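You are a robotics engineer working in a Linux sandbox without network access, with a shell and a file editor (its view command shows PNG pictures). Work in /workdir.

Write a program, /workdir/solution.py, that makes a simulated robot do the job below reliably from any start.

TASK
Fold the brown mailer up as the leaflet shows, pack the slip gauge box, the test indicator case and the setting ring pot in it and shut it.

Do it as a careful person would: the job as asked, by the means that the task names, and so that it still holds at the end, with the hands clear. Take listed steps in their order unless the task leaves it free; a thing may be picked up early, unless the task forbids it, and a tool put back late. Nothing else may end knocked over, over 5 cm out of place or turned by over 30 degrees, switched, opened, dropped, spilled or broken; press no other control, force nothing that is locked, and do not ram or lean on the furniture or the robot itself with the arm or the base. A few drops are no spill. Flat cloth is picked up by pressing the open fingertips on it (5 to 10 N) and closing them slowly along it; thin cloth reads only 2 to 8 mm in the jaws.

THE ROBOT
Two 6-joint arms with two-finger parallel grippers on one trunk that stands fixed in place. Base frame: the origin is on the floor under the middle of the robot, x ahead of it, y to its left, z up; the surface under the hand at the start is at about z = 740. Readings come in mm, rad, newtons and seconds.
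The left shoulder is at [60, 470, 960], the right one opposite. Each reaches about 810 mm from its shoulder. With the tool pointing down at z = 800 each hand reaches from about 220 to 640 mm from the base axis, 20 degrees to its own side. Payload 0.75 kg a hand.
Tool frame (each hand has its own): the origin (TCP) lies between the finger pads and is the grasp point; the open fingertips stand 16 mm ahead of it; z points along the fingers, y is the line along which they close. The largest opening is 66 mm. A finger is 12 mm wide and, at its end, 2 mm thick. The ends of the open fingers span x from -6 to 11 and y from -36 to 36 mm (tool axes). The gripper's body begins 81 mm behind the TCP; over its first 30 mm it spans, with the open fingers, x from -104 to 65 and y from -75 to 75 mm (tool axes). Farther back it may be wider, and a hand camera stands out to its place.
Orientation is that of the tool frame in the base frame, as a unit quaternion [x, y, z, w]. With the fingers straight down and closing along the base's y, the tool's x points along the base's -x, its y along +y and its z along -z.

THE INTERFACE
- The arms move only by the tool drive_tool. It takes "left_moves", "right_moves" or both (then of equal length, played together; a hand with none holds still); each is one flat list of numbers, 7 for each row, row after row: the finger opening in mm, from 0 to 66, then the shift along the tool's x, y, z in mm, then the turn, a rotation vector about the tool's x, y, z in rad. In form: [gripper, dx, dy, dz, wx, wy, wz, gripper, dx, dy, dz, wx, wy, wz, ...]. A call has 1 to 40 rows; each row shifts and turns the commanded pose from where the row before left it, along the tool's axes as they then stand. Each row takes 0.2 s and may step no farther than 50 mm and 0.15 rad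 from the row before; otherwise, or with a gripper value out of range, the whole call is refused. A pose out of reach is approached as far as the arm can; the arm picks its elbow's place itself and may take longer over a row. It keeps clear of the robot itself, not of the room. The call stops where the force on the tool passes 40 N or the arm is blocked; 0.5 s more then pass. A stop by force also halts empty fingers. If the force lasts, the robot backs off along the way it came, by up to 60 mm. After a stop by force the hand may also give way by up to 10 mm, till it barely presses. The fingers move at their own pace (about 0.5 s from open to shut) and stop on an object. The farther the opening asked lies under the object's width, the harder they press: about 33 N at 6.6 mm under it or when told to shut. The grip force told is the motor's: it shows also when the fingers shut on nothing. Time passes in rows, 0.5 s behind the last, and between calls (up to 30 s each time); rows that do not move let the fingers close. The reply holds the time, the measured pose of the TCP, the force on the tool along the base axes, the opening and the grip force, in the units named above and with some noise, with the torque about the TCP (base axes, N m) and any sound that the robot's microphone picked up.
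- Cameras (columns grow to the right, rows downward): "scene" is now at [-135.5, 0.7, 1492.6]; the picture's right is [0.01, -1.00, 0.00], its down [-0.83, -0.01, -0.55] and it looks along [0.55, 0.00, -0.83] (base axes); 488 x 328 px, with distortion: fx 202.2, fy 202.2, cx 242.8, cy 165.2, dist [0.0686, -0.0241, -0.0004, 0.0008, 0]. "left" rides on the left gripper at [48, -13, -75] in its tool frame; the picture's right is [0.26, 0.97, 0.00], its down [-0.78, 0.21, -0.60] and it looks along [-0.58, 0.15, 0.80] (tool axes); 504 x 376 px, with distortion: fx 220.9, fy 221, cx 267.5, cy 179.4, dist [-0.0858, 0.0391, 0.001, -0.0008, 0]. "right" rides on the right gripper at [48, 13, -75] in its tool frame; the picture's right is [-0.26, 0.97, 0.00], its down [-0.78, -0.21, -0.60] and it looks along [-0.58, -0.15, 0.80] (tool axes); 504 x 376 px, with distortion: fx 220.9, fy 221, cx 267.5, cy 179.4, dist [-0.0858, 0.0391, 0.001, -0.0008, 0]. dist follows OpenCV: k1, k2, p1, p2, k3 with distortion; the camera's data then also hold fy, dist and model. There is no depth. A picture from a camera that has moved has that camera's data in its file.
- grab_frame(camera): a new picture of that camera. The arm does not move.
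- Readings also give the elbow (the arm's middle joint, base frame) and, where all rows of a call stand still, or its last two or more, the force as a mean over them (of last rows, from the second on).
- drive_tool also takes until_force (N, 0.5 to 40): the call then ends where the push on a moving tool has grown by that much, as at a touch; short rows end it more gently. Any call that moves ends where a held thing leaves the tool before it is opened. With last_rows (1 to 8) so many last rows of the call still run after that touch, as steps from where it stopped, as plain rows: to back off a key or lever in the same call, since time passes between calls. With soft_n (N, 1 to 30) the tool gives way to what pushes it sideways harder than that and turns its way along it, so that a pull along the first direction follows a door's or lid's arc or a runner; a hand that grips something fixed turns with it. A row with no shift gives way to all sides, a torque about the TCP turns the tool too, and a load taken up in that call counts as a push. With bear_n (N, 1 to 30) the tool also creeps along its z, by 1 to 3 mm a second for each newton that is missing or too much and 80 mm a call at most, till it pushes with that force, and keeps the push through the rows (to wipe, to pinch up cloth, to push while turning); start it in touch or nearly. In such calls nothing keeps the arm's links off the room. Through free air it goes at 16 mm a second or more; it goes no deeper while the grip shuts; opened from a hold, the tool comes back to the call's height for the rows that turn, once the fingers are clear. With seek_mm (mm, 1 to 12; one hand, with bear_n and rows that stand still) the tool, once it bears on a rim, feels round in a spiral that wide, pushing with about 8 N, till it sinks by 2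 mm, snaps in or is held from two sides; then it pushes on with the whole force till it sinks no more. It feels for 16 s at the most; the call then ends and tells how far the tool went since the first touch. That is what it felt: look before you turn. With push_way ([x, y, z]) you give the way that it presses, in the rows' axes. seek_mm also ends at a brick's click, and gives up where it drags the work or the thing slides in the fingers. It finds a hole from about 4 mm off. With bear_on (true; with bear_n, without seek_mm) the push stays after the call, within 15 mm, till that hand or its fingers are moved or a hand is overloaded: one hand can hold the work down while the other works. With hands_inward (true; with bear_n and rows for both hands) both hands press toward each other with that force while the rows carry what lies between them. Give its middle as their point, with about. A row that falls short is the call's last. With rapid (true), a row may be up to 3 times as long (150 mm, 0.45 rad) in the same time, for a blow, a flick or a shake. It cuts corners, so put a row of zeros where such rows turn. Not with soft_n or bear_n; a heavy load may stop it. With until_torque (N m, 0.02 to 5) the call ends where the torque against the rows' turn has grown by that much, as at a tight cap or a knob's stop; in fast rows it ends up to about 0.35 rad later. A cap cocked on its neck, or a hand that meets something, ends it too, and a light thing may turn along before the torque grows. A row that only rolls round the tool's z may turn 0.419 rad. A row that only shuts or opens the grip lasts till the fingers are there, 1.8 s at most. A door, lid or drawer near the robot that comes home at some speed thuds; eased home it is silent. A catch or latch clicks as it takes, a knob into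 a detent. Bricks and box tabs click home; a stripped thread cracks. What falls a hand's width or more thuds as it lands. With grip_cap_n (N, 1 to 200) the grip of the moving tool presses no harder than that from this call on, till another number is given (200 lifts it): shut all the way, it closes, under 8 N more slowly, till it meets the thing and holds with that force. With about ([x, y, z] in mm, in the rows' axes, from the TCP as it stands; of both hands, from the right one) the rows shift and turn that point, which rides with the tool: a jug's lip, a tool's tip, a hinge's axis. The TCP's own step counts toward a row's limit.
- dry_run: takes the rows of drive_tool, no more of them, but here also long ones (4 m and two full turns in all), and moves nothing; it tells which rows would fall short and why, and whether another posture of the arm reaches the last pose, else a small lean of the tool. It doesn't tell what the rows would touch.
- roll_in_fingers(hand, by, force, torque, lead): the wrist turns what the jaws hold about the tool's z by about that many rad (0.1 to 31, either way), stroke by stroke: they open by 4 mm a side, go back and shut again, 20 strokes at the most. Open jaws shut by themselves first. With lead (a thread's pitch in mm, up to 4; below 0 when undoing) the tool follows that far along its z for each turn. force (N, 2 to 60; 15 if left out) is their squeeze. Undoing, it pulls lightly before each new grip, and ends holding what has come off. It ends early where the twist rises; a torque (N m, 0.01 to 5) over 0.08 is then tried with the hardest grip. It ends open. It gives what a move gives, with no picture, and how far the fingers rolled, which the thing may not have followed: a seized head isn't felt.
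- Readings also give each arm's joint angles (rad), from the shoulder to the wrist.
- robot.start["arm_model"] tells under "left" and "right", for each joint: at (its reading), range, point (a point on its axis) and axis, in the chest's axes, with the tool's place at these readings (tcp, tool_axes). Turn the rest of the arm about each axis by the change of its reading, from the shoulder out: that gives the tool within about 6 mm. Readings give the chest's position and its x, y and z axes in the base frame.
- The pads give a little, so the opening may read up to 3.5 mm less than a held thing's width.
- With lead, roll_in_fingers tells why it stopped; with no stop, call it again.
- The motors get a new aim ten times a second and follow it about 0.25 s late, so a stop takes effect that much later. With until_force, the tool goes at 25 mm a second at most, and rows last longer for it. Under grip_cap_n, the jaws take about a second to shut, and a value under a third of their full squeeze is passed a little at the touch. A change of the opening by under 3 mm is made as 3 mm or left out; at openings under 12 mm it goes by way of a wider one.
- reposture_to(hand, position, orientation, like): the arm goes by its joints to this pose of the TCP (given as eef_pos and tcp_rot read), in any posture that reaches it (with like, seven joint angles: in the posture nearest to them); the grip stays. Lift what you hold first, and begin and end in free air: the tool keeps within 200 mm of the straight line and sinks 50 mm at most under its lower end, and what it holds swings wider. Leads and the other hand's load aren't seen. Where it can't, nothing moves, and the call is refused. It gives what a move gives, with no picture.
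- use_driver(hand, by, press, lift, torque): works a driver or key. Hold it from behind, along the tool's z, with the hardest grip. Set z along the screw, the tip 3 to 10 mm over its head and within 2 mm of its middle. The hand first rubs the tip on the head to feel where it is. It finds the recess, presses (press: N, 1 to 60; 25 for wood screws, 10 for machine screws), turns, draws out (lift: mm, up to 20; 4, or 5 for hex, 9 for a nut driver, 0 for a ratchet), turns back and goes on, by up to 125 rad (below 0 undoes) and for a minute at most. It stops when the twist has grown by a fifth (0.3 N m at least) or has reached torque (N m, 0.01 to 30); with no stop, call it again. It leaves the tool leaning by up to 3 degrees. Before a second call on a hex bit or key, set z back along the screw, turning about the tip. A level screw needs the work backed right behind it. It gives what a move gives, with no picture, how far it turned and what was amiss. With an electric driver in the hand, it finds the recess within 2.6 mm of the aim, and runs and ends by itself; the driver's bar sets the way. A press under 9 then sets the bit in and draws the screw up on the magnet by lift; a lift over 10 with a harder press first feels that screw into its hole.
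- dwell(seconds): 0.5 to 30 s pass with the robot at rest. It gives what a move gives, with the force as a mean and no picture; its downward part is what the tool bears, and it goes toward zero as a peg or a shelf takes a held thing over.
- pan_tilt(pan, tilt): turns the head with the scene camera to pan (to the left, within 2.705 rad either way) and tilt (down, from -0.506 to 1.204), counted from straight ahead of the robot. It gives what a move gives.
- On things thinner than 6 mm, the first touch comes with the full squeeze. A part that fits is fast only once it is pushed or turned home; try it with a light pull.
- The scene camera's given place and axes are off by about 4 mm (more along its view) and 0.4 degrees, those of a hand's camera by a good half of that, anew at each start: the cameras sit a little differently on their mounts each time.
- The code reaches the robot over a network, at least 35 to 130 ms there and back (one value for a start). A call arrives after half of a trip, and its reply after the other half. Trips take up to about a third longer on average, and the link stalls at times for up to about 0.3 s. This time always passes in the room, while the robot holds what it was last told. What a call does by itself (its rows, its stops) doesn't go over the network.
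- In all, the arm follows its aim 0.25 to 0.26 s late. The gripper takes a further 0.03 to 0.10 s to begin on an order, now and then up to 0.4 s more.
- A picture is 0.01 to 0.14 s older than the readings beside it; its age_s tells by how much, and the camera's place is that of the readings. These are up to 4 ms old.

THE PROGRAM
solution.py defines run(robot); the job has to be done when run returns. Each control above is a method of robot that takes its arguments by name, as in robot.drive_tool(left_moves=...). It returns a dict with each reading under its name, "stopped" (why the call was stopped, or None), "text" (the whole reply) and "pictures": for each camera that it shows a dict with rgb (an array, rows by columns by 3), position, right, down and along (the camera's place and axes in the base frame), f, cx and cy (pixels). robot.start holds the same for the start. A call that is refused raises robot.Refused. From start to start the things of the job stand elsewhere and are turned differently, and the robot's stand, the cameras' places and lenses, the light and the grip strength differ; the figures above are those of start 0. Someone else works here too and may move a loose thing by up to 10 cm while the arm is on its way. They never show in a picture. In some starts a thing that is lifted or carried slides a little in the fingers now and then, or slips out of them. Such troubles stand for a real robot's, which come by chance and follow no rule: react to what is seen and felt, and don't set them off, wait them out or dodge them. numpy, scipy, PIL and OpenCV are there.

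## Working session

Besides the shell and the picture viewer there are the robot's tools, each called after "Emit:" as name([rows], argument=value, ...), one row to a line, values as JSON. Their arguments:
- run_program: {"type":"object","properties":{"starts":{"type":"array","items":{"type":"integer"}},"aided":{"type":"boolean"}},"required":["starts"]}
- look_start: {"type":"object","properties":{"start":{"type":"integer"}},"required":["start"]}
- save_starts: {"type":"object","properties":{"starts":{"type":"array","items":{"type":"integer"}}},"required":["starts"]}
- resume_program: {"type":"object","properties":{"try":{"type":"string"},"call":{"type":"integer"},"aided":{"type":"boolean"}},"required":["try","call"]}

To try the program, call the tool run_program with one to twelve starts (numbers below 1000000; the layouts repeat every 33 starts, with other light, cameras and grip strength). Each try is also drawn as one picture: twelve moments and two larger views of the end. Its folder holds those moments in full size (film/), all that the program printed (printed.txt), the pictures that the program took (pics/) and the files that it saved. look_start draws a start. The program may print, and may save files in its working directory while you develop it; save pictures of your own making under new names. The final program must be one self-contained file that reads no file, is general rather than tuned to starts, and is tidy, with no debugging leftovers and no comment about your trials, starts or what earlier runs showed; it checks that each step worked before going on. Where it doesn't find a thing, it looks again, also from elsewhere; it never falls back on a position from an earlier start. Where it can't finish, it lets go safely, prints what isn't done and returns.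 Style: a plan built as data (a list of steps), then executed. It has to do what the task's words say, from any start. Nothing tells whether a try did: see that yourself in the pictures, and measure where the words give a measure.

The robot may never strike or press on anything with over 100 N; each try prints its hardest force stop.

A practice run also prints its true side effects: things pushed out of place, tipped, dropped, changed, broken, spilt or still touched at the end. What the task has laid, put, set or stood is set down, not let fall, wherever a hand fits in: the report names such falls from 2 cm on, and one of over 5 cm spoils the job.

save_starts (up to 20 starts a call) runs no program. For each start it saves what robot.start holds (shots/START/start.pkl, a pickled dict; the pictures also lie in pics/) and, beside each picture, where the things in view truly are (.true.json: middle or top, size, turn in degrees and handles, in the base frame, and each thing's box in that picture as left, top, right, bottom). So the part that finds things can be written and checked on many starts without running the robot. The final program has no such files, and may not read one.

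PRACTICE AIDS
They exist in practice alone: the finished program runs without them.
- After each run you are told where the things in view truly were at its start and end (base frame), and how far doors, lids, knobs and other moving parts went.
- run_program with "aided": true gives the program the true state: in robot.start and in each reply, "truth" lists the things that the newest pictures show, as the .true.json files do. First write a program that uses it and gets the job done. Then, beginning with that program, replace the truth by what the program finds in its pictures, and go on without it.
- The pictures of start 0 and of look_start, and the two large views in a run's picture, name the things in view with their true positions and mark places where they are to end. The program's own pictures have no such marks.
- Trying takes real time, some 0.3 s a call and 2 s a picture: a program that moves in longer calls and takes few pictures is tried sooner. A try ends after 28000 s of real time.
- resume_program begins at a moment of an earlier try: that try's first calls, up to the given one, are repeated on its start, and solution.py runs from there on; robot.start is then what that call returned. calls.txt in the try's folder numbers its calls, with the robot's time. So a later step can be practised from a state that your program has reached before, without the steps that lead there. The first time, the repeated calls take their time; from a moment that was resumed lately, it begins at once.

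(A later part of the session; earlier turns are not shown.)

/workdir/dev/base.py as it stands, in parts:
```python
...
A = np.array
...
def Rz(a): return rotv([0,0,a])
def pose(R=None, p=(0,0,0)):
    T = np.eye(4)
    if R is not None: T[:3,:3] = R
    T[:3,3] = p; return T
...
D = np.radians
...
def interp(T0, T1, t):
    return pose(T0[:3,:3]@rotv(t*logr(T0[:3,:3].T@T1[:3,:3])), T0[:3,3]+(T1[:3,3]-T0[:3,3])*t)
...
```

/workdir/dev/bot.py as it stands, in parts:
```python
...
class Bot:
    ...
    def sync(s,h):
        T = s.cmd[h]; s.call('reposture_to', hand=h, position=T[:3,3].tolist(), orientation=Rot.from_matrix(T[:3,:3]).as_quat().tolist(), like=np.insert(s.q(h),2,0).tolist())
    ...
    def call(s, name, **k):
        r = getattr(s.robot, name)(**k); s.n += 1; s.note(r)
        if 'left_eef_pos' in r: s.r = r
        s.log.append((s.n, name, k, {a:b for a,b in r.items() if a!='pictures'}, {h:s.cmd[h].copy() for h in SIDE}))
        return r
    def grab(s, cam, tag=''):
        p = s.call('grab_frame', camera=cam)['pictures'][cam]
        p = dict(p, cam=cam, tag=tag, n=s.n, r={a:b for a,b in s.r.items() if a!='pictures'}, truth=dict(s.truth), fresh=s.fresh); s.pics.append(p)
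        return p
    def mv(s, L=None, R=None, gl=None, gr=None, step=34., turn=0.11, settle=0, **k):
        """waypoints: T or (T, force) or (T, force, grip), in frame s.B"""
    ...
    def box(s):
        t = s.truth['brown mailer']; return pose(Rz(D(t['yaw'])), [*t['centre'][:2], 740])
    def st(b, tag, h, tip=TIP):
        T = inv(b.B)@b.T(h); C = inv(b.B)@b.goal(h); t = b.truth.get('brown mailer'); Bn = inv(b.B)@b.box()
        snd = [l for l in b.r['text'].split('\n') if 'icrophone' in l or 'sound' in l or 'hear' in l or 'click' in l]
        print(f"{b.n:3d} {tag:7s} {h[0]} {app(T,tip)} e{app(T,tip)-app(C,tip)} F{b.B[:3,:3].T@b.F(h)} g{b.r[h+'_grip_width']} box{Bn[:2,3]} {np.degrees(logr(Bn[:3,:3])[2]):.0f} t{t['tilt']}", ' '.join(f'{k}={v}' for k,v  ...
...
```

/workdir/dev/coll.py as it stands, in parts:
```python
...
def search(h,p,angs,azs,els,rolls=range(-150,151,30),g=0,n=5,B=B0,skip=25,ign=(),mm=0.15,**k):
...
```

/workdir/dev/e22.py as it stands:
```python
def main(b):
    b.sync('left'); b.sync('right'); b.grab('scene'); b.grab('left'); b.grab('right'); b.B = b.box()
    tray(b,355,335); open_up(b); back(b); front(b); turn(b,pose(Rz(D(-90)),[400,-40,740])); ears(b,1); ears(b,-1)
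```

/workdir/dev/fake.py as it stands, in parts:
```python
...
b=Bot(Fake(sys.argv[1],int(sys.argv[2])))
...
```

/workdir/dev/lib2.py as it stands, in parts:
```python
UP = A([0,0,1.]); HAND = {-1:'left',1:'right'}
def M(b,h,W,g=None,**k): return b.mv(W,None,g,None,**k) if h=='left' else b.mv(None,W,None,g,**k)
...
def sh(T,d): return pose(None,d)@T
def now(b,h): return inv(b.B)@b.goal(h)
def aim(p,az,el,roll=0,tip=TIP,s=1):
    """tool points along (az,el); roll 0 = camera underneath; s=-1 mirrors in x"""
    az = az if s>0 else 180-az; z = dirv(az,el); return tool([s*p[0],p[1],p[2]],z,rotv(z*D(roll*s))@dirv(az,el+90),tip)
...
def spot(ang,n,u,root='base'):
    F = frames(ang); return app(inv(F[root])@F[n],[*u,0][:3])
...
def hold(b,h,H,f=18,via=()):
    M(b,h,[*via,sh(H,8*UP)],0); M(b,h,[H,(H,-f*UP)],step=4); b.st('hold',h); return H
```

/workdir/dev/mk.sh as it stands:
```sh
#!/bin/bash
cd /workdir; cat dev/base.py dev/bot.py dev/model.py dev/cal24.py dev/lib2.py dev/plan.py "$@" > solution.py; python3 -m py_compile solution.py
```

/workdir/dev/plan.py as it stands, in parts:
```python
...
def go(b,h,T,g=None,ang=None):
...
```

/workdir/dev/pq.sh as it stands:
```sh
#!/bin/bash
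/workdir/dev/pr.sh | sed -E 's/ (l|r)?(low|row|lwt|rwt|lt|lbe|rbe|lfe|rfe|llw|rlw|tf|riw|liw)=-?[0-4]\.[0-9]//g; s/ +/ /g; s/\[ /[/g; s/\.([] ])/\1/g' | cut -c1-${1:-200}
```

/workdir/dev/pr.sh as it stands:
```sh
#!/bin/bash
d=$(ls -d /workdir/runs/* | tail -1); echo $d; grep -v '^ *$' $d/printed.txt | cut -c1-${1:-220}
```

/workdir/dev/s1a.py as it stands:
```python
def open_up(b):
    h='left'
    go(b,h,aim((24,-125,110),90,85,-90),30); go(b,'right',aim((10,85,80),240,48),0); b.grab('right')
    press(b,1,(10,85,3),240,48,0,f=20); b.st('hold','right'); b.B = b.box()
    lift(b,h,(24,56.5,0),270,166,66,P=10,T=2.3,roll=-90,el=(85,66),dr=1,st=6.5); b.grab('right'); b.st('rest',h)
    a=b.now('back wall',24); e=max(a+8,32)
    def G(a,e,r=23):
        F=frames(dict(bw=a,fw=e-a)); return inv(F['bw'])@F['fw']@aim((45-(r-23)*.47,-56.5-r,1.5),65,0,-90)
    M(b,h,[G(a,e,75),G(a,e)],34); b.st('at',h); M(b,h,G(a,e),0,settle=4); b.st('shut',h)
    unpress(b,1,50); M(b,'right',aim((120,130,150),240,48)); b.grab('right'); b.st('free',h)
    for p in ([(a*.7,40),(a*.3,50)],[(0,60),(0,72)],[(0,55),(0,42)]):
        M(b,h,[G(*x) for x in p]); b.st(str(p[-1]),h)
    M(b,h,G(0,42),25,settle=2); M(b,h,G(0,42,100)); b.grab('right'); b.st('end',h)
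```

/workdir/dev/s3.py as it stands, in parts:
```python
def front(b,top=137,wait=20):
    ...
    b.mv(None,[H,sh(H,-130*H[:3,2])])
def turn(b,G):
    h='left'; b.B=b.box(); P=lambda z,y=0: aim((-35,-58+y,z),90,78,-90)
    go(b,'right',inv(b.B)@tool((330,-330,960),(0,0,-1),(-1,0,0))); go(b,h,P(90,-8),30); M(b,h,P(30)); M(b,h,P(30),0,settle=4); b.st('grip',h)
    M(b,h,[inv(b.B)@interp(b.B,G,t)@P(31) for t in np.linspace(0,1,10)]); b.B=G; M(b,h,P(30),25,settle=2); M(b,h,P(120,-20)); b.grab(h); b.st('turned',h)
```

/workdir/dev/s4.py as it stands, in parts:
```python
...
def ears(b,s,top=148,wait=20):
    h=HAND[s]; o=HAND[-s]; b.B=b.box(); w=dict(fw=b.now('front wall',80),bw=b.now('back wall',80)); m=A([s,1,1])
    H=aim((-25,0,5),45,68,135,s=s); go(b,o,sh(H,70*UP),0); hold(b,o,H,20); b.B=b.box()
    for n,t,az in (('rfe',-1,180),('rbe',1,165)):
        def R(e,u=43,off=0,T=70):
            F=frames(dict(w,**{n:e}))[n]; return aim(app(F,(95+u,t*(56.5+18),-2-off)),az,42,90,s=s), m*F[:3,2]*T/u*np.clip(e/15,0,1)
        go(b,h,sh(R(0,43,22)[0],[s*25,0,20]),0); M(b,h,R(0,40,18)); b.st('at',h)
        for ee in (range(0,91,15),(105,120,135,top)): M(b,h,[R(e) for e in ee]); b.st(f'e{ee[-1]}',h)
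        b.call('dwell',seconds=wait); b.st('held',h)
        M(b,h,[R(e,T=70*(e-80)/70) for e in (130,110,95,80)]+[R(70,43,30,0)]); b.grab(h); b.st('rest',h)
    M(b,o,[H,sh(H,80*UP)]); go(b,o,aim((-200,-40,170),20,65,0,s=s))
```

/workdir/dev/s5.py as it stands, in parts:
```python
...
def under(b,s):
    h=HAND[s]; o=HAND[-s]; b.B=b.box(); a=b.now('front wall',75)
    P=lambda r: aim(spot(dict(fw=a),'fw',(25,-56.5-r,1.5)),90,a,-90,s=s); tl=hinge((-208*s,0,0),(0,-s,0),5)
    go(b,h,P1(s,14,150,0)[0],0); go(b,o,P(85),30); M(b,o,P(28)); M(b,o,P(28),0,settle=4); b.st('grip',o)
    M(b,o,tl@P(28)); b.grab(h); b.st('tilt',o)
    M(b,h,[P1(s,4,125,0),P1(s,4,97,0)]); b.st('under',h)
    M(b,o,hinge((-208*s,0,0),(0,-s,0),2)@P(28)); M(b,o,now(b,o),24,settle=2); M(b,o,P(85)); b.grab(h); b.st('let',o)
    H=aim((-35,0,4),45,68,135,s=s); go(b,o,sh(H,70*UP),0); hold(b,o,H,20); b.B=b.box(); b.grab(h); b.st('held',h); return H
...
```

```bash
cd /workdir
for r in runs/03[5-9]* runs/04[0-3]*; do echo "== $r"; grep -E " (a1[1-6][0-9]|held|left|rest) " $r/printed.txt | sed -E 's/ (l|r)?(low|row|lwt|rwt|lt|llw|rlw|tf|riw|liw)=-?[0-4]\.[0-9]//g; s/ +/ /g; s/\[ /[/g; s/\.([] ])/\1/g' | cut -c1-170 | tail -8; done
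```

```text
== runs/035_start24
 15 rest l [24 -104.1 67.4] e[-0 2 -0.1] F[-0.5 5.1 -0.2] g30.0 box[-0.3 1.4] 1 t10 fw=0.4 bw=10 
== runs/036_start24
 12 rest l [23.9 -104.5 67.5] e[-0.1 1.8 -0.1] F[0.7 4.9 -0.5] g30.0 box[0.3 4.5] 0 t22 fw=1.0 bw=22 
 41 a110 r [25.9 49.5 56.1] e[-4.1 11.2 0.4] F[0.1 2.6 -0.7] g0.0 box[0 0] 0 t0 fw=30 tf=50 bw=100 
 42 a120 r [24.8 44.7 47.7] e[-5.2 10.9 3.9] F[1.5 2.7 0 ] g0.0 box[0 0] 0 t0 fw=30 tf=50 bw=108 
 43 left r [26.3 35.1 48.5] e[-3.7 1.3 4.7] F[-0.8 -0.5 -2 ] g0.0 box[-10.5 -71.9] -18 t0 fw=29 tf=50 bw=54 
 44 a130 r [28.4 30.1 39.1] e[-1.6 0.7 2.9] F[0.1 0.6 -1.2] g0.0 box[-12.4 -78.9] -19 t0 fw=29 tf=50 bw=54 
 45 a150 r [27 24.9 25.4] e[-3 4 1.6] F[3.9 1.1 1.1] g0.0 box[-31.5 -116.4] -22 t1 fw=29 tf=60 bw=50 lfe=0.6 
 46 held r [26.6 22.2 23.7] e[-3.4 1.3 -0.1] F[1.9 0.7 2 ] g0.0 box[-35.9 -121.9] -23 t1 fw=29 tf=58 bw=49 
 48 rest r [88 161.3 90.2] e[-2 1.3 0.2] F[-2.3 0.7 -2.9] g0.0 box[-36.4 -122.8] -24 t1 fw=29 tf=50 bw=48 lfe=0.8 
== runs/037_start24
 11 a110 r [13.8 26.6 53.7] e[3.8 -11.8 -2 ] F[1 1 2.4] g0.0 box[0 0] 0 t0 fw=30 tf=50 bw=121 
 12 a120 r [13.3 23.1 45.1] e[3.3 -10.3 0.6] F[1.2 2.4 3.1] g0.0 box[0 0] 0 t0 fw=30 tf=44 lt=-5 bw=130 
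 13 a125 r [12.5 23.7 43.9] e[2.5 -6.8 2.7] F[2.7 4.3 3 ] g0.0 box[0 0] 0 t0 fw=30 tf=44 lt=-6 bw=130 
 14 a130 r [10.9 23.3 42 ] e[0.9 -4.7 4.2] F[2.6 3.3 3.8] g0.0 box[0 0] 0 t0 fw=30 tf=42 lt=-8 bw=132 
 15 a135 r [10 22.1 40 ] e[-0 -3.6 5.6] F[5.7 4.8 7.3] g0.0 box[0 0] 0 t0 fw=30 tf=40 lt=-12 bw=134 
 16 held r [8.6 22.1 39.2] e[-1.4 -3.6 4.9] F[5.7 4.9 6.5] g0.0 box[0 0] 0 t0 fw=30 tf=40 lt=-12 bw=134 rbe=-0.3 
 16 held l [0.8 -28.1 2.3] e[0.8 -0.1 -0.7] F[0.2 1.7 20.7] g0.0 box[0 0] 0 t0 fw=30 tf=40 lt=-12 bw=134 rbe=-0.3 
 18 rest r [67.6 170.5 91.3] e[-2.4 0.5 1.3] F[-1.9 1.6 -1.6] g0.0 box[0 0] 0 t0 fw=30 tf=40 bw=78 lbe=-0.3 rbe=-0.3 
== runs/038_start24
 14 a120 l [46.8 -31.9 47.6] e[-15.2 3.4 6.4] F[-3.3 -13.2 10 ] g0.0 box[2.7 -97.4] -51 t8 fw=22 bw=72 lbe=-0.3 lt=11 rbe=-1.4 tf=38 
 15 a130 l [41.9 -24.7 45.4] e[-20.1 5.3 10 ] F[-5 -16.5 16.1] g0.0 box[-8.7 -93.1] -53 t10 fw=22 bw=66 lt=17 rbe=-1.4 tf=35 
 16 a140 l [38.4 -22.4 36.5] e[-23.6 2.9 6.8] F[-5.1 -13.4 13 ] g0.0 box[-24.1 -87.7] -57 t20 fw=22 bw=63 lt=29 rbe=-1.3 tf=38 
 17 a145 l [44.9 -20 30 ] e[-17.1 2.9 3.2] F[-3.6 -9.6 11.6] g0.0 box[-21.9 -82 ] -60 t28 fw=22 bw=62 lt=39 rbe=-1.3 tf=53 
 18 held l [44.9 -19.4 30.1] e[-17.1 3.5 3.2] F[-4 -8.1 9.3] g0.0 box[-22.3 -80.6] -60 t27 fw=23 bw=62 lt=38 rbe=-1.3 tf=53 
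 20 rest l [20.5 -148.6 109.9] e[0.5 1.4 -0.1] F[-0.7 2.2 -1.7] g0.0 box[-19.8 -84.4] -61 t22 fw=23 bw=62 lt=31 rbe=-1.3 tf=70 
ERR RuntimeError('go: unreachable left [0.6 0.6 1.5 0.2 1.1 3.1]')
== runs/039_start24
== runs/040_start24
== runs/041_start24
== runs/042_start24
 13 a110 r [-59.7 34.5 57.2] e[0.3 -3.9 1.5] F[2.5 1.9 3.5] g0.0 box[0 0] 0 t0 fw=30 tf=50 bw=113 
 14 a130 r [-59.3 19.5 41.7] e[0.7 -8.4 3.8] F[3.7 0.8 5.1] g0.0 box[0 0] 0 t0 fw=30 tf=50 bw=134 lbe=-0.3 rbe=-0.3 
 15 a140 r [-60.6 18.7 37.6] e[-0.6 -4.3 6 ] F[7 2.7 9.2] g0.0 box[0 0] 0 t0 fw=30 tf=50 bw=138 lbe=-4.8 rbe=-4.8 
 17 held r [-61 16.8 34.8] e[-1 -6.2 3.3] F[5.3 1.9 10 ] g0.0 box[0 0] 0 t0 fw=30 tf=50 bw=141 lbe=-14 rbe=-14 
 17 held l [-82.1 -21.5 5.8] e[-0.1 0.5 0.8] F[0 -0.3 24.9] g0.0 box[0 0] 0 t0 fw=30 tf=50 bw=141 lbe=-14 rbe=-14 
 19 rest r [8.9 171.5 90.9] e[-1.1 1.5 0.9] F[-2.9 0.7 -2.5] g0.0 box[0 0] 0 t0 fw=30 tf=50 bw=83 lbe=-0.8 rbe=-0.8 
== runs/043_start24
 13 a120 l [61.8 -36.8 38.5] e[-0.2 -1.5 -2.7] F[1.1 -8.1 3.2] g0.0 box[-0.3 1.4] 0 t0 fw=121 bw=83 tf=50 rbe=-0.8 
 14 a130 l [61.2 -30.1 34.1] e[-0.8 -0.1 -1.3] F[1.3 -6.2 3.2] g0.0 box[-0.3 1.4] 0 t0 fw=130 bw=83 tf=50 rbe=-0.8 
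 15 a137 l [61.2 -27.3 31.5] e[-0.8 -0.5 0.3] F[-0.2 -7.3 4.6] g0.0 box[-0.3 1.4] 0 t0 lfe=-1.2 fw=135 bw=83 tf=50 rbe=-0.8 rfe=-1.2 
 16 held l [61.4 -26 31.1] e[-0.6 0.8 -0.2] F[-0.2 -7.1 5 ] g0.0 box[-1.2 1.9] -1 t0 lfe=-3.6 fw=136 bw=83 tf=50 rbe=-0.8 rfe=-3.6 
 18 rest l [19.4 -148.9 110.1] e[-0.6 1.1 0.1] F[-1.1 3.9 -2.2] g0.0 box[-1.2 1.9] -1 t0 lfe=-1.1 lbe=-0.8 fw=81 bw=83 tf=50 rbe=-0.8 rfe=-1.1 
```

```bash
cd /workdir && cat > dev/e26.py <<'E'
def main(b):
    b.sync('left'); b.sync('right'); b.grab('right'); b.grab('left'); b.B = b.box()
    h='left'; o=(165,56,0); a0=b.now('front wall',30)
    def R(a,r=None,off=0,T=180):
        r=r or np.interp(a,[90,115,135],[44,46,44]); f=T/r*np.interp(a,[a0,65],[0,1])
        return aim(spot(dict(fw=a),'fw',(40,-56.5-r,-off)),70,np.interp(a,[60,150],[38,62])), f*A([0,np.sin(D(a)),np.cos(D(a))])
    go(b,h,aim((40,-150,50),70,40),0); go(b,'right',aim((115,5,45),*o),0); M(b,h,aim((40,-125,12),70,40)); b.grab(h)
    H=aim((90,14,3),*o); M(b,'right',[sh(H,8*UP)]); M(b,'right',[H,(H,-24*UP)],step=4); b.st('hold','right')
    M(b,h,aim((40,-101,6),70,40)); b.st('under',h)
    M(b,h,[R(a) for a in (30,45,60,75,90,105,120,130)]); b.st('a130',h)
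    for a,T in ((137,250),(142,400),(147,500),(152,600),(157,600),(162,600),(167,700)):
        M(b,h,[R(a,T=T)],settle=2); b.st(f'a{a}',h)
    b.grab(h); b.call('dwell',seconds=20); b.st('held',h)
    M(b,h,[R(a,44,T=180*(a-90)/60) for a in (150,135,120,105,90)]+[R(75,42,15,0),aim((20,-150,110),70,45)]); b.grab(h); b.st('rest',h)
    for i in range(3): b.call('dwell',seconds=30); b.st('wait',h)
E
dev/mk.sh dev/e26.py; python3 dev/fake.py 042_start24 0
```

```text
ok 26 calls []
```

Emit:
resume_program(try="042_start24", call=75, aided=true)

```text
start 24: the program ran to its end; ended at 288 s after 26 calls; force stops 0; side effects: parcel is still touched; picture: runs/047_start24/film.png
truly, at the start (base frame, mm): brown mailer middle [348.0, -96.0, 741.0], turned -87.0 degrees; slip gauge box middle [553.0, 241.0, 754.0], turned -89.0 degrees; brown mailer inside top [352.0, -96.0, 743.0], turned -87.0 degrees; test indicator case middle [473.0, 246.0, 754.0], turned -98.0 degrees; setting ring pot middle [395.0, 250.0, 754.0], turned -93.0 degrees; outgoing tray middle [473.0, 246.0, 747.0], turned -93.0 degrees; red banana plug middle [552.0, 345.0, 746.0], turned -90.0 degrees; red banana plug middle [552.0, 385.0, 746.0], turned -90.0 degrees; yellow banana plug middle [552.0, 430.0, 746.0], turned -90.0 degrees; brown mailer front wall middle [265.0, -99.0, 741.0], turned to 0.0 degrees (shut 90.0, open 0.0); brown mailer left front ear middle [261.0, 20.0, 741.0], turned to -0.0 degrees (shut 90.0, open 0.0); brown mailer left outer wall middle [342.0, 29.0, 741.0], turned to -0.0 degrees (shut 90.0, open 0.0); brown mailer left inner wall middle [340.0, 88.0, 741.0], turned to 0.0 degrees (shut 90.0, open 0.0); brown mailer left wall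 top middle [341.0, 59.0, 741.0], turned to 0.0 degrees (shut 90.0, open 0.0); brown mailer right front ear middle [272.0, -219.0, 741.0], turned to -0.0 degrees (shut 90.0, open 0.0); brown mailer back wall middle [431.0, -92.0, 741.0], turned to -0.0 degrees (shut 90.0, open 0.0)
truly, at the end (base frame, mm): brown mailer middle [424.0, -47.0, 741.0], turned -150.0 degrees; slip gauge box middle [553.0, 241.0, 754.0], turned -89.0 degrees; brown mailer inside top [426.0, -50.0, 743.0], turned -150.0 degrees; setting ring pot middle [395.0, 250.0, 754.0], turned -93.0 degrees; brown mailer right outer wall middle [316.0, -109.0, 742.0], turned to 0.1 degrees (shut 90.0, open 0.0); brown mailer right back ear middle [350.0, -159.0, 766.0], turned to -0.8 degrees (shut 90.0, open 0.0); brown mailer right wall top middle [290.0, -124.0, 742.0], turned to 0.2 degrees (shut 90.0, open 0.0); brown mailer right front ear middle [291.0, -41.0, 769.0], turned to -45.3 degrees (shut 90.0, open 0.0); brown mailer right inner wall middle [265.0, -139.0, 742.0], turned to -0.0 degrees (shut 90.0, open 0.0); brown mailer back wall middle [454.0, -99.0, 768.0], turned to 82.8 degrees (shut 90.0, open 0.0); brown mailer right lid wing middle [367.0, -161.0, 850.0], turned to 0.2 degrees (shut 90.0, open 0.0); brown mailer front wall middle [397.0, 0.0, 768.0], turned to 96.7 degrees (shut 90.0, open 0.0); brown mailer lid middle [459.0, -108.0, 849.0], turned to -0.4 degrees (shut 90.0, open 0.0); brown mailer left front ear middle [486.0, 71.0, 769.0], turned to -45.3 degrees (shut 90.0, open 0.0); brown mailer tuck flap middle [455.0, -100.0, 920.0], turned to 49.8 degrees (shut 90.0, open 0.0); brown mailer left back ear middle [558.0, -39.0, 766.0], turned to -0.8 degrees (shut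 90.0, open 0.0)
truly, parts that move: brown mailer front wall turns from 90 (shut) to 0 (open) degrees: 0 at the start, 0 to 161.4 on the way, 96.7 at the end; brown mailer left front ear turns from 90 (shut) to 0 (open) degrees: -0 at the start, -78.9 to -0 on the way, -45.3 at the end; brown mailer left outer wall turns from 90 (shut) to 0 (open) degrees: -0 at the start, -0 to 0.2 on the way, 0.1 at the end; brown mailer left inner wall turns from 90 (shut) to 0 (open) degrees: 0 at the start, 0 to 0 on the way, -0 at the end; brown mailer left wall top turns from 90 (shut) to 0 (open) degrees: 0 at the start, 0 to 0.2 on the way, 0.2 at the end; brown mailer right front ear turns from 90 (shut) to 0 (open) degrees: -0 at the start, -78.9 to -0 on the way, -45.3 at the end; brown mailer back wall turns from 90 (shut) to 0 (open) degrees: -0 at the start, -0 to 83.2 on the way, 82.8 at the end; brown mailer left back ear turns from 90 (shut) to 0 (open) degrees: -0.8 at the start, -0.8 to -0.8 on the way, -0.8 at the end
```

```bash
cd /workdir && dev/pq.sh
```

```text
/workdir/runs/047_start24
 10 hold r [87.4 14.2 5.8] e[-2.6 0.2 2.8] F[-1.6 0.2 31 ] g0.0 box[-1.4 -0.3] 0 t0 fw=30 bw=83 tf=50 
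 11 under l [40.1 -101.6 6.6] e[0.1 -0.6 0.6] F[1 -3 1.8] g0.0 box[-1.4 -0.3] 0 t0 fw=30 bw=83 tf=50 
 12 a130 l [39.9 -31.1 34.1] e[-0.1 -2.1 -2.4] F[0.1 -7.5 2 ] g0.0 box[-0.9 0.5] 0 t0 fw=131 bw=83 tf=50 
 13 a137 l [39.3 -26.8 30.3] e[-0.7 -1.4 -2.3] F[0.5 -9.7 5.5] g0.0 box[-0.9 0.5] 0 t0 lfe=-6 fw=138 bw=83 tf=50 rfe=-6 
 14 a142 l [36.1 -24.3 27.6] e[-3.9 -1.6 -2.2] F[-0.6 -13.6 9.2] g0.0 box[-0.9 0.5] 0 t0 lfe=-15 fw=142 bw=83 tf=50 rfe=-15 
 15 a147 l [31.6 -22.2 24.9] e[-8.4 -1.8 -1.8] F[-1.7 -14.5 12.3] g0.0 box[-0.9 0.5] 0 t0 lfe=-26 fw=146 bw=83 rfe=-26 
 16 a152 l [28.9 -20.2 21.6] e[-11.1 -1.8 -1.8] F[-1.7 -15 15.3] g0.0 box[-0.9 0.5] 0 t0 lfe=-44 fw=151 bw=83 rfe=-44 
 17 a157 l [29 -18.3 17.7] e[-11 -1.7 -2.4] F[-1.8 -8.6 14.9] g0.0 box[-0.9 0.5] 0 t0 lfe=-68 fw=158 bw=83 rfe=-68 
 18 a162 l [29.1 -17.4 16.1] e[-10.9 -2.3 -0.4] F[-1.7 -13.6 18.9] g0.0 box[-0.9 0.5] 0 t0 lfe=-76 fw=160 bw=83 rfe=-76 
 19 a167 l [29 -16.9 15.5] e[-11 -2.9 2.7] F[-1.8 -21 25.9] g0.0 box[-0.9 0.5] 0 t0 lfe=-79 fw=161 bw=83 rfe=-79 
 21 held l [29 -15.4 15.5] e[-11 -1.4 2.7] F[-1.7 -17.7 25.2] g0.0 box[-0.7 2.7] -1 t0 fw=161 bw=83 rfe=-79 
 23 rest l [18.7 -148.2 109.9] e[-1.3 1.8 -0.1] F[-0.2 2.4 -1.7] g0.0 box[-0.7 2.7] -1 t0 lfe=-45 fw=97 bw=83 tf=50 rfe=-45 
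 24 wait l [19.6 -150.8 111.9] e[-0.4 -0.8 1.9] F[-0.3 1.8 -1.6] g0.0 box[-0.7 2.7] -1 t0 lfe=-45 fw=97 bw=83 tf=50 rfe=-45 
 25 wait l [19.4 -150.4 113.6] e[-0.6 -0.4 3.6] F[-0 0.6 -0.6] g0.0 box[-0.7 2.7] -1 t0 lfe=-45 fw=97 bw=83 tf=50 rfe=-45 
 26 wait l [19.2 -150.5 114.2] e[-0.8 -0.5 4.2] F[-0 0.2 -0.3] g0.0 box[-0.7 2.7] -1 t0 lfe=-45 fw=97 bw=83 tf=50 rfe=-45 
```

```bash
cd /workdir; grep -E " (grip|turned|hold|at|e90|e148|held|rest) " runs/044*/printed.txt | sed -E 's/ (l|r)?(low|row|lwt|rwt|lt|llw|rlw|tf|riw|liw)=-?[0-4]\.[0-9]//g; s/ +/ /g; s/\[ /[/g; s/\.([] ])/\1/g' | cut -c1-150 | tail -28
```

```text
 50 rest r [8.4 170.7 91.6] e[-1.6 0.7 1.6] F[-3.3 1.3 -2.3] g0.0 box[-4.1 -1 ] 3 t0 fw=30 bw=72 
 57 hold r [89.3 9.4 5.7] e[-0.7 -0.6 2.7] F[0 -0.9 27.3] g0.0 box[-1.4 -0.2] 0 t0 fw=30 bw=72 
 64 held l [61.1 -23.1 33.7] e[-0.9 3.7 2.5] F[-0.5 -4.6 5 ] g0.0 box[-1.4 -0.2] -1 t0 fw=138 bw=72 rfe=-6 lfe=-6 
 66 rest l [20.7 -148.4 109.6] e[0.7 1.6 -0.4] F[0.1 3.6 -2.5] g0.0 box[-1.4 -0.2] -1 t0 fw=82 bw=72 rfe=-0.9 lfe=-0.9 
 71 grip l [-34.5 -55.9 30.3] e[0.5 2.1 0.3] F[0.5 -4.4 0.6] g2.0 box[-0.7 7.8] 1 t0 fw=78 bw=70 rfe=-0.9 lfe=-0.9 
 75 turned l [-34.2 -79.8 118.1] e[0.8 -1.8 -1.9] F[1.3 1.4 -1.4] g25.0 box[0 3] 0 t0 fw=78 bw=70 rfe=-0.9 lfe=-0.9 
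 79 hold l [-25.3 -0.4 3.2] e[-0.3 -0.4 -1.8] F[4.4 3.6 17.5] g0.0 box[0 0] 0 t0 fw=78 bw=70 rfe=-0.9 lfe=-0.9 
 81 at r [134.7 -81 15.7] e[-0.3 0.3 1.2] F[0.6 -1.7 1.4] g0.0 box[0 0] 0 t0 fw=78 bw=70 rfe=-0.9 lfe=-0.9 
 82 e90 r [96.4 -18.9 28.4] e[-2.1 -0.6 0.1] F[1.9 -1.6 2.6] g0.0 box[0 0] 0 t0 fw=82 bw=70 rfe=92 lfe=-0.9 
 83 e148 r [57.7 -37.9 25.1] e[-2.7 -2.7 0.5] F[0 1.5 0.8] g0.0 box[0 0] 0 t0 fw=75 bw=70 rfe=156 lfe=-0.9 
 84 held r [59.2 -39.6 21.6] e[-1.2 -4.4 -2.9] F[0.4 0.4 1 ] g0.0 box[0 0] 0 t0 fw=75 bw=70 rfe=158 lfe=-0.9 
 86 rest r [139.7 -30.1 26.3] e[-1.4 2 1.1] F[-1.6 3.1 -1.9] g0.0 box[0 0] 0 t0 fw=75 bw=70 rfe=95 lfe=-0.9 
 88 at r [133.5 82.6 11.3] e[-1.5 -0.3 0.5] F[1.3 -1.9 0.9] g0.0 box[0 0] 0 t0 fw=75 bw=70 lfe=-0.9 rbe=2.0 
 89 e90 r [95.6 20.3 33.4] e[-2.9 -2.1 0 ] F[2.4 -0.4 0.7] g0.0 box[0 0] 0 t0 fw=75 bw=72 rfe=95 lfe=-0.9 rbe=94 
 90 e148 r [60.9 40.2 28 ] e[0.6 1.5 0.6] F[1.8 -2.2 1.5] g0.0 box[0 0] 0 t0 fw=75 bw=65 rfe=95 lfe=-0.9 rbe=150 
 91 held r [59.7 41.7 27.5] e[-0.7 3.1 0.1] F[1.3 -1.8 1.3] g0.0 box[0 0] 0 t0 fw=75 bw=65 rfe=95 lfe=-0.9 rbe=153 
 93 rest r [141.2 37.5 28.9] e[-0 1.8 0.4] F[-0.9 -0.1 1.2] g0.0 box[0 0] 0 t0 fw=75 bw=65 rfe=95 lfe=-0.9 rbe=92 
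 99 hold r [25.8 -0.7 4.4] e[0.8 -0.7 -0.6] F[-4.3 3.4 19.2] g0.0 box[0 0] 0 t0 fw=75 bw=65 rfe=95 lfe=-0.9 rbe=92 
101 at l [-132.8 -79.9 15.6] e[2.2 2 2.1] F[-1.2 -1.9 1.5] g0.0 box[0 0] 0 t0 fw=75 bw=65 rfe=95 lfe=-0.9 rbe=92 
102 e90 l [-95 -19.3 31.2] e[3.5 0.2 1.4] F[-3.3 -2.8 1.3] g0.0 box[0 0] 0 t0 fw=82 bw=65 rfe=95 lfe=92 rbe=92 
103 e148 l [-57.5 -40 26.3] e[2.9 -3.8 0.8] F[-1.7 -0.4 2.7] g0.0 box[0 0] 0 t0 fw=74 bw=65 rfe=95 lfe=158 rbe=92 
104 held l [-56.5 -39.6 24.8] e[3.9 -3.4 -0.6] F[-1.2 -0.2 1.4] g0.0 box[0 0] 0 t0 fw=74 bw=65 rfe=95 lfe=158 rbe=92 
106 rest l [-138.9 -29.9 27.9] e[2.3 3.1 1.7] F[1.8 2.5 -3.1] g0.0 box[0 0] 0 t0 fw=74 bw=65 rfe=95 lfe=95 rbe=92 
108 at l [-134.3 84.3 10.3] e[0.7 0.7 1.6] F[-1.7 -1.6 1.9] g0.0 box[0 0] 0 t0 fw=74 bw=65 rfe=95 rbe=92 lbe=4.4 
109 e90 l [-95.5 25.1 38.5] e[3 -0.1 2.4] F[-3.1 -2.4 0.6] g0.0 box[0 0] 0 t0 fw=74 bw=66 rfe=95 lfe=95 rbe=92 lbe=92 
110 e148 l [-61 43.9 30 ] e[-0.6 3.1 1.2] F[-2.3 -3 1.9] g0.0 box[1 0] 0 t0 fw=74 bw=64 rfe=95 lfe=95 rbe=92 lbe=151 
111 held l [-59.8 44.9 28.7] e[0.6 4.1 -0.1] F[-1.1 -1.3 1.3] g0.0 box[1 0] 0 t0 fw=74 bw=64 rfe=95 lfe=95 rbe=92 lbe=154 
113 rest l [-141 41.3 32.3] e[0.2 3.3 2.2] F[2 2.5 -2.7] g0.0 box[1 0] 0 t0 fw=74 bw=64 rfe=95 lfe=95 rbe=92 lbe=92 
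```

```bash
cd /workdir; cat /tmp/c1.py | head -5; cat > /tmp/c2.py <<'E'
__file__='/workdir/dev/coll.py'; exec(open(__file__).read())
B=pose(Rz(D(-150)),[419,-45,740])
angs=[dict(fw=30,bw=a) for a in (24,110,130,140,150,160)]
for p in ((-140,-25,3),(-150,-25,3),(-165,-25,3),(-125,-40,3)):
    search('left',p,angs,range(30,121,15),(45,55,65),rolls=(-135,-90,-45,0,45,90,135,180),B=B,n=4,skip=40)
E
time python3 /tmp/c2.py
```

```text
exec(open('/workdir/dev/coll.py').read().replace('os.path.dirname(os.path.abspath(__file__))',"'/workdir/dev'"))
B=pose(Rz(D(-90)),[410,0,740])
done=dict(bw=90,fw=90,tuck=50,lfe=90,lbe=90,low=90,lwt=90,liw=90,rfe=90,rbe=90)
def W(x,z,lean,tilt,g,y=0):
    R=Ry(D(lean))@aim((0,0,0),90,90-tilt,0)[:3,:3]; tip=A([3,np.sign(-R[0,1])*g/2,16]); return pose(R,A([x,y,z])-R@tip)
left
  (-140, -25, 3)
  (12, 60, 45, -135, 0.17, 'fp/lfe')
  (9, 60, 45, -90, 0.17, 'fp/lfe')
  (3, 75, 45, -90, 0.27, 'fm/llw')
  (3, 60, 55, -90, 0.16, 'fm/llw')
left
  (-150, -25, 3)
  (14, 60, 45, -135, 0.15, 'rail/table')
  (13, 60, 45, -45, 0.15, 'fm/llw')
  (12, 60, 45, 135, 0.16, 'fp/llw')
  (10, 60, 45, 0, 0.16, 'fm/llw')
left
  (-165, -25, 3)
  (18, 75, 45, -45, 0.23, 'fm/llw')
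  (16, 75, 45, 0, 0.24, 'fm/lfe')
  (15, 75, 45, -90, 0.23, 'cam/llw')
  (13, 75, 45, -135, 0.23, 'cam/llw')
left
  (-125, -40, 3)
  (0, 120, 65, 180, 0.33, 'block/tuck')
  (0, 120, 65, 135, 0.33, 'block/lid')
  (0, 120, 65, 90, 0.32, 'block/lid')
  (0, 120, 65, 45, 0.32, 'block/lid')
real	0m14.256s
user	0m14.205s
sys	0m0.152s
```

```bash
cd /workdir && cat > dev/s2.py <<'E'
def over(a): return np.interp(a,[134,142,152,160],[170,400,600,620])
def back(b,top=157,wait=20):
    h='right'; b.B=b.box(); a0=b.now('back wall',21); o=(75,45,-45)
    def R(a,r=None,off=0,T=None):
        r=r or np.interp(a,[30,80,115,135],[195,100,50,45]); f=(over(a) if T is None else T)/r*np.interp(a,[a0,62],[0,1])
        return aim(spot(dict(bw=a),'bw',(-65,56.5+r,-off)),235,np.interp(a,[85,150],[20,60])), f*A([0,-np.sin(D(a)),np.cos(D(a))])
    go(b,'left',aim((-165,-15,50),*o),0); go(b,h,aim((-40,290,42),235,20),0); b.grab(h)
    H=hold(b,'left',aim((-165,-15,3),*o),22)
    M(b,h,[aim((-65,238,50),235,20)]); b.st('under',h)
    for aa in ((30,40,50),(60,70,80),(90,100,110),(120,130),(137,142,147),(152,top)):
        M(b,h,[R(a) for a in aa]); b.st(f'a{aa[-1]}',h)
    b.call('dwell',seconds=wait); b.st('held',h); b.st('held','left'); b.trim[h]*=0
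    M(b,h,[R(a,45,T=170*(a-90)/60) for a in (150,135,120,105,90)]+[R(78,45,15,0),aim((10,170,90),235,35)]); b.grab(h); b.st('rest',h)
    b.mv([H,sh(H,50*UP)]); b.st('up','left')
E
python3 - <<'E'
s=open('/workdir/dev/s3.py').read(); t=s[s.index('def turn'):].replace('aim((-35,-58+y,z),90,78,-90)','aim((-35,-56.5+y,z),90,88,-90)')
open('/workdir/dev/s3.py','w').write('''def front(b,top=157,wait=20):
    h='left'; b.B=b.box(); o=(165,56,0); a0=b.now('front wall',30)
    def R(a,r=None,off=0,T=None):
        r=r or np.interp(a,[90,115,135],[44,46,44]); f=(over(a) if T is None else T)/r*np.interp(a,[a0,65],[0,1])
        return aim(spot(dict(fw=a),'fw',(45,-56.5-r,-off)),70,np.interp(a,[60,150],[38,62])), f*A([0,np.sin(D(a)),np.cos(D(a))])
    go(b,h,aim((40,-150,50),70,40),0); go(b,'right',aim((115,5,45),*o),0); M(b,h,aim((42,-125,12),70,40)); b.grab(h)
    H=aim((90,14,3),*o); M(b,'right',[sh(H,8*UP)]); M(b,'right',[H,(H,-22*UP)],step=4); b.st('hold','right')
    M(b,h,aim((45,-101,6),70,40)); b.st('under',h)
    for aa in ((30,45,60,75,90,105,120,130),(137,142,147),(152,top)):
        M(b,h,[R(a) for a in aa]); b.st(f'a{aa[-1]}',h)
    b.call('dwell',seconds=wait); b.st('held',h)
    M(b,h,[R(a,44,T=170*(a-90)/60) for a in (150,135,120,105,90)]+[R(78,44,15,0),aim((20,-150,110),70,45)]); b.grab(h); b.st('rest',h)
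    b.mv(None,[H,sh(H,-130*H[:3,2])])
'''+t)
s=open('/workdir/dev/s4.py').read()
s=s.replace("go(b,h,sh(R(0,43,22)[0],[s*25,0,20]),0); M(b,h,R(0,40,18)); b.st('at',h)","Q=lambda x,y,z=19: aim((x,t*y,z),az,42,90,s=s); go(b,h,Q(150,125,40),0); M(b,h,[Q(122,120),Q(128,85)]); b.st('at',h)").replace("top=148","top=145")
open('/workdir/dev/s4.py','w').write(s)
E
dev/mk.sh dev/s1a.py dev/s2.py dev/s3.py dev/s4.py dev/e22.py; python3 dev/fake.py 027_start24 8 419 -45 -149; cat runs/044*/calls.txt | sed -n 20,60p | cut -c1-100 | head -5
```

```text
Traceback (most recent call last):
  File "/workdir/dev/fake.py", line 28, in <module>
    with contextlib.redirect_stdout(o): main(b)
                                        ~~~~^^^
  File "<string>", line 362, in main
  File "<string>", line 359, in ears
  File "<string>", line 280, in go
RuntimeError: go: unreachable left None
 92
20 30.6 s drive_tool
21 32.3 s drive_tool
22 35.2 s drive_tool
23 36.1 s reposture_to
24 37.0 s reposture_to
```

```bash
cd /workdir && grep -n " end " runs/044*/printed.txt | cut -c1-120; cat > dev/e27.py <<'E'
def main(b):
    b.sync('left'); b.sync('right'); b.grab('scene'); b.grab('left'); b.grab('right'); b.B = b.box()
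    back(b); front(b); turn(b,pose(Rz(D(-90)),[400,-40,740])); ears(b,1); ears(b,-1)
E
cat > /tmp/t.py <<'E'
def main(b):
    b.B=b.box(); ears(b,1); ears(b,-1)
E
dev/mk.sh dev/s4.py /tmp/t.py; python3 dev/fake.py 044_start24 75; dev/mk.sh dev/s2.py dev/s3.py dev/s4.py dev/e27.py
```

```text
17: 35 end     l [   8.3 -128.1   69.5] e[-0.5  2.7  1. ] F[-1.   2.7 -1.9] g25.0 box[-0.3  1.4] 1 t0 fw=30 bw=23 row=0.
ok 39 calls []
```

Emit:
resume_program(try="044_start24", call=57, aided=true)

```text
start 24: the program ran to its end; ended at 373 s after 84 calls; force stops 0; side effects: parcel tray was pushed out of place; picture: runs/048_start24/film.png
truly, at the start (base frame, mm): brown mailer middle [348.0, -96.0, 741.0], turned -87.0 degrees; slip gauge box middle [553.0, 241.0, 754.0], turned -89.0 degrees; brown mailer inside top [352.0, -96.0, 743.0], turned -87.0 degrees; test indicator case middle [473.0, 246.0, 754.0], turned -98.0 degrees; setting ring pot middle [395.0, 250.0, 754.0], turned -93.0 degrees; outgoing tray middle [473.0, 246.0, 747.0], turned -93.0 degrees; red banana plug middle [552.0, 345.0, 746.0], turned -90.0 degrees; red banana plug middle [552.0, 385.0, 746.0], turned -90.0 degrees; yellow banana plug middle [552.0, 430.0, 746.0], turned -90.0 degrees; brown mailer front wall middle [265.0, -99.0, 741.0], turned to 0.0 degrees (shut 90.0, open 0.0); brown mailer left front ear middle [261.0, 20.0, 741.0], turned to -0.0 degrees (shut 90.0, open 0.0); brown mailer left outer wall middle [342.0, 29.0, 741.0], turned to -0.0 degrees (shut 90.0, open 0.0); brown mailer left inner wall middle [340.0, 88.0, 741.0], turned to 0.0 degrees (shut 90.0, open 0.0); brown mailer left wall top middle [341.0, 59.0, 741.0], turned to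 0.0 degrees (shut 90.0, open 0.0); brown mailer right front ear middle [272.0, -219.0, 741.0], turned to -0.0 degrees (shut 90.0, open 0.0); brown mailer back wall middle [431.0, -92.0, 741.0], turned to -0.0 degrees (shut 90.0, open 0.0)
truly, at the end (base frame, mm): brown mailer middle [401.0, -41.0, 741.0], turned -91.0 degrees; slip gauge box middle [436.0, 331.0, 754.0], turned -86.0 degrees; brown mailer inside top [405.0, -41.0, 743.0], turned -91.0 degrees; test indicator case middle [356.0, 331.0, 754.0], turned -95.0 degrees; setting ring pot middle [278.0, 332.0, 754.0], turned -90.0 degrees; brown mailer left wall top middle [405.0, 114.0, 742.0], turned to -0.5 degrees (shut 90.0, open 0.0); brown mailer left inner wall middle [405.0, 143.0, 742.0], turned to 0.5 degrees (shut 90.0, open 0.0); brown mailer left outer wall middle [404.0, 84.0, 742.0], turned to 0.3 degrees (shut 90.0, open 0.0); brown mailer left back ear middle [436.0, 53.0, 768.0], turned to 90.8 degrees (shut 90.0, open 0.0); brown mailer left front ear middle [365.0, 54.0, 772.0], turned to 91.6 degrees (shut 90.0, open 0.0); brown mailer left lid wing middle [464.0, 64.0, 851.0], turned to 0.2 degrees (shut 90.0, open 0.0); brown mailer back wall middle [459.0, -42.0, 768.0], turned to 87.6 degrees (shut 90.0, open 0.0); brown mailer right lid wing middle [459.0, -148.0, 851.0], turned to 0.2 degrees (shut 90.0, open 0.0); brown mailer lid middle [462.0, -42.0, 849.0], turned to 0.5 degrees (shut 90.0, open 0.0); brown mailer front wall middle [339.0, -39.0, 767.0], turned to 76.8 degrees (shut 90.0, open 0.0); brown mailer right front ear middle [361.0, -135.0, 772.0], turned to 90.0 degrees (shut 90.0, open 0.0)
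truly, parts that move: brown mailer front wall turns from 90 (shut) to 0 (open) degrees: 0 at the start, 0 to 141.2 on the way, 76.8 at the end; brown mailer left front ear turns from 90 (shut) to 0 (open) degrees: -0 at the start, -13.6 to 153.4 on the way, 91.6 at the end; brown mailer left outer wall turns from 90 (shut) to 0 (open) degrees: -0 at the start, -0 to 1.6 on the way, 0.3 at the end; brown mailer left inner wall turns from 90 (shut) to 0 (open) degrees: 0 at the start, 0 to 0.6 on the way, 0.5 at the end; brown mailer left wall top turns from 90 (shut) to 0 (open) degrees: 0 at the start, -0.5 to 0.2 on the way, -0.5 at the end; brown mailer right front ear turns from 90 (shut) to 0 (open) degrees: -0 at the start, -13.6 to 150.5 on the way, 90 at the end; brown mailer back wall turns from 90 (shut) to 0 (open) degrees: -0 at the start, -0 to 161.5 on the way, 87.6 at the end; brown mailer tuck flap turns from 90 (shut) to 0 (open) degrees: 0 at the start, 0 to 1.3 on the way, 1.3 at the end
```

```bash
cd /workdir && dev/pq.sh 150
```

```text
/workdir/runs/048_start24
 10 hold l [-165.3 -15 4.8] e[-0.3 0 1.8] F[-0.1 -0.9 24.7] g0.0 box[0 0] 0 t0 fw=30 bw=23 
 11 under r [-65.1 235.1 50.6] e[-0.1 -2.9 0.6] F[-5.1 2.5 -3.5] g0.0 box[0 0] 0 t0 fw=30 bw=23 
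 12 a50 r [-66.2 161.6 123.5] e[-1.2 3 2.7] F[-4.5 3.3 -1.5] g0.0 box[0 0] 0 t0 fw=30 lt=6 bw=48 
 13 a80 r [-64.9 75.6 100.6] e[0.1 0.3 0.9] F[-0 2.6 1.5] g0.0 box[0 0] 0 t0 fw=30 lt=8 bw=78 
 14 a110 r [-64.9 31.1 58.2] e[0.1 -7.3 2.4] F[2.5 1.3 3.2] g0.0 box[0 0] 0 t0 fw=30 bw=115 
 15 a130 r [-64.6 19.1 41.1] e[0.4 -8.8 3.2] F[4.1 1.2 5.3] g0.0 box[0 0] 0 t0 fw=30 bw=135 
 16 a147 r [-65.5 15 35.7] e[-0.5 -4.6 8.4] F[11.7 7.2 19.6] g0.0 box[0 0] 0 t0 fw=30 bw=142 lbe=-7 
 17 a157 r [-65.9 12.6 32.4] e[-0.9 -3.1 11.9] F[14.5 8.1 25.3] g0.0 box[0 0] 0 t0 fw=30 bw=146 lbe=-18 
 18 held r [-65.1 6.1 20.8] e[-0.1 -9.5 0.3] F[-0.2 3.2 14 ] g0.0 box[0 0] 0 t0 fw=30 rbe=-76 bw=162 lbe=-76 
 18 held l [-165.5 -15 4.6] e[-0.5 -0 1.6] F[0.3 -1.3 27.3] g0.0 box[0 0] 0 t0 fw=30 rbe=-76 bw=162 lbe=-76 
 20 rest r [9.9 171.7 90 ] e[-0.1 1.7 -0 ] F[-3.9 1.4 -2.1] g0.0 box[0 0] 0 t0 fw=30 rbe=-43 bw=99 lbe=-43 
 21 up l [-166.2 -15.2 52.5] e[-1.2 -0.2 -0.5] F[-1.6 3.3 -1.7] g0.0 box[0 0] 0 t0 rbe=-43 bw=99 lbe=-43 
 28 hold r [87 13.6 5.9] e[-3 -0.4 2.9] F[-6.1 -1.5 26.5] g0.0 box[-5.6 2.3] 1 t0 fw=30 rbe=-43 bw=95 
 29 under l [45.4 -101.2 6.3] e[0.4 -0.2 0.3] F[-0.2 -1.8 2 ] g0.0 box[-5.6 2.3] 1 t0 fw=30 rbe=-43 bw=95 
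 30 a130 l [45 -30.1 35.8] e[-0 -1 -0.7] F[-0.4 -6.6 2.8] g0.0 box[-5.1 3.2] 1 t0 fw=127 rbe=-43 bw=95 
 31 a147 l [41.4 -18 33 ] e[-3.6 2.4 6.2] F[-1 -19.9 16.8] g0.0 box[-4.9 5.4] 0 t0 fw=138 lfe=-6 rfe=-6 rbe=-43 bw=94 
 32 a157 l [40 -12.3 33.3] e[-5 4.3 13.2] F[-0.7 -21.5 22.7] g0.0 box[-5.7 5.9] 0 t0 fw=141 lfe=-13 rfe=-13 rbe=-43 bw=92 
 33 held l [40 -10.3 33.2] e[-5 6.3 13.1] F[-1.4 -18.3 21.9] g0.0 box[-5.5 8.2] -1 t0 fw=141 lfe=-14 rfe=-14 rbe=-43 bw=92 
 35 rest l [19.6 -148.2 111 ] e[-0.4 1.8 1 ] F[-1.3 3.4 -2.4] g0.0 box[-5.5 8.2] -1 t0 fw=84 rbe=-43 bw=92 
 40 grip l [-36.9 -55.1 31.3] e[-1.9 1.4 1.3] F[1 -6.5 0.5] g2.0 box[0.3 4.5] 0 t0 fw=87 bw=92 lbe=-43 
 44 turned l [-36.5 -75.8 119.2] e[-1.5 0.7 -0.8] F[0 0 -0.8] g25.0 box[1 3] 0 t0 fw=84 bw=89 lbe=-43 
 48 hold l [-26.7 0.8 3 ] e[-1.7 0.8 -2 ] F[5.5 3.7 21.2] g0.0 box[0 0] 0 t0 fw=84 bw=89 lbe=-43 
 50 at r [127.5 -82.6 20.6] e[-0.5 2.4 1.6] F[1.3 -2.1 1.8] g0.0 box[0 0] 0 t0 fw=84 bw=89 lbe=-43 
 51 e90 r [96.6 -16.7 24.7] e[-1.9 -1.2 1.1] F[2.5 -1.8 1 ] g0.0 box[0 0] 0 t0 fw=85 rfe=91 rbe=-43 bw=89 lbe=-43 
 52 e145 r [59.3 -32.3 23.5] e[-2.5 -1.4 1.3] F[-0.4 2 0.1] g0.0 box[0 -1] 0 t0 fw=78 rfe=149 rbe=-43 bw=89 lbe=-43 
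 53 held r [60.1 -34.4 21.8] e[-1.7 -3.5 -0.3] F[0.1 1.1 0.2] g0.0 box[0 -1] 0 t0 fw=78 rfe=150 rbe=-43 bw=89 lbe=-43 
 55 rest r [140.2 -27.5 24.5] e[-1 2 2.3] F[-1.4 2.2 -3.3] g0.0 box[0 -1] 0 t0 fw=78 rfe=90 rbe=-43 bw=89 lbe=-43 
 57 at r [132.5 90.6 21 ] e[4.5 5.6 2 ] F[0.2 4.1 -2.9] g0.0 box[0 -1] 0 t0 fw=78 rbe=-32 bw=97 lbe=-43 
 58 e90 r [95.5 13.8 22.7] e[-3 -0.1 2.4] F[2.1 -2.2 1.3] g0.0 box[-1 -2] -1 t0 fw=78 rfe=90 rbe=94 bw=92 
 59 e145 r [61.1 30.6 21.9] e[-0.6 1.3 1.8] F[1.9 -2.1 0.9] g0.0 box[-1 -2] -1 t0 fw=78 rfe=90 rbe=154 bw=87 lbe=-43 
 60 held r [60.3 32.3 21.6] e[-1.5 2.9 1.6] F[1.1 -1.9 1.1] g0.0 box[-1 -2] -1 t0 fw=78 rfe=90 rbe=158 bw=87 lbe=-43 
 62 rest r [141.7 29 21.9] e[0.5 1.1 1.8] F[-0.5 2.6 -2.3] g0.0 box[-1 -2] -1 t0 fw=78 rfe=90 rbe=94 bw=87 lbe=-43 
 68 hold r [26.9 -1.1 4.2] e[1.9 -1.1 -0.8] F[-2.7 1.5 20.3] g0.0 box[0 0] 0 t0 fw=78 rfe=90 rbe=94 bw=87 
 70 at l [-128.4 -83.8 18.9] e[-0.4 1.2 -0.1] F[-1.8 -2.9 1.6] g0.0 box[0 0] 0 t0 fw=78 rfe=90 rbe=94 bw=87 
 71 e90 l [-98 -19.6 28.2] e[0.5 -1.7 0.5] F[-1.5 -1.7 0.5] g0.0 box[0 0] 0 t0 fw=85 lfe=89 rfe=90 rbe=94 bw=87 lbe=-43 
 72 e145 l [-61.6 -36.2 24.2] e[0.1 -3.1 -0.5] F[-2.4 -0.3 2 ] g0.0 box[0 0] 0 t0 fw=77 lfe=153 rfe=90 rbe=94 bw=87 lbe=-43 
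 73 held l [-61 -35.4 22.7] e[0.7 -2.3 -1.9] F[-1.7 -0.3 1.6] g0.0 box[0 0] 0 t0 fw=77 lfe=153 rfe=90 rbe=94 bw=87 lbe=-43 
 75 rest l [-141.2 -30.8 25.6] e[-0 0.9 0.7] F[2.2 1.9 -2.9] g0.0 box[0 0] 0 t0 fw=77 lfe=92 rfe=90 rbe=94 bw=87 lbe=-43 
 77 at l [-134.5 92.1 19.7] e[-6.5 7.1 0.7] F[0.1 4.9 -2.6] g0.0 box[0 0] 0 t0 fw=77 rfe=90 rbe=94 bw=92 lbe=-26 
 78 e90 l [-96.9 12.2 23 ] e[1.6 -2.4 1.1] F[-2.3 -1.5 1.5] g0.0 box[0 0] 0 t0 fw=77 lfe=92 rfe=90 rbe=94 bw=92 lbe=92 
 79 e145 l [-63.8 31.5 21.5] e[-2 1.4 0.4] F[-2.9 -3.9 1.3] g0.0 box[0 0] 0 t0 fw=77 lfe=92 rfe=90 rbe=94 bw=88 lbe=148 
 80 held l [-62.1 33.6 21.7] e[-0.3 3.6 0.7] F[-1.6 -2 1.2] g0.0 box[0 0] 0 t0 fw=77 lfe=92 rfe=90 rbe=94 bw=88 lbe=152 
 82 rest l [-142.3 30.3 21.2] e[-1.1 1.7 0.1] F[2.7 1.6 -3 ] g0.0 box[0 0] 0 t0 fw=77 lfe=92 rfe=90 rbe=94 bw=88 lbe=91 
```

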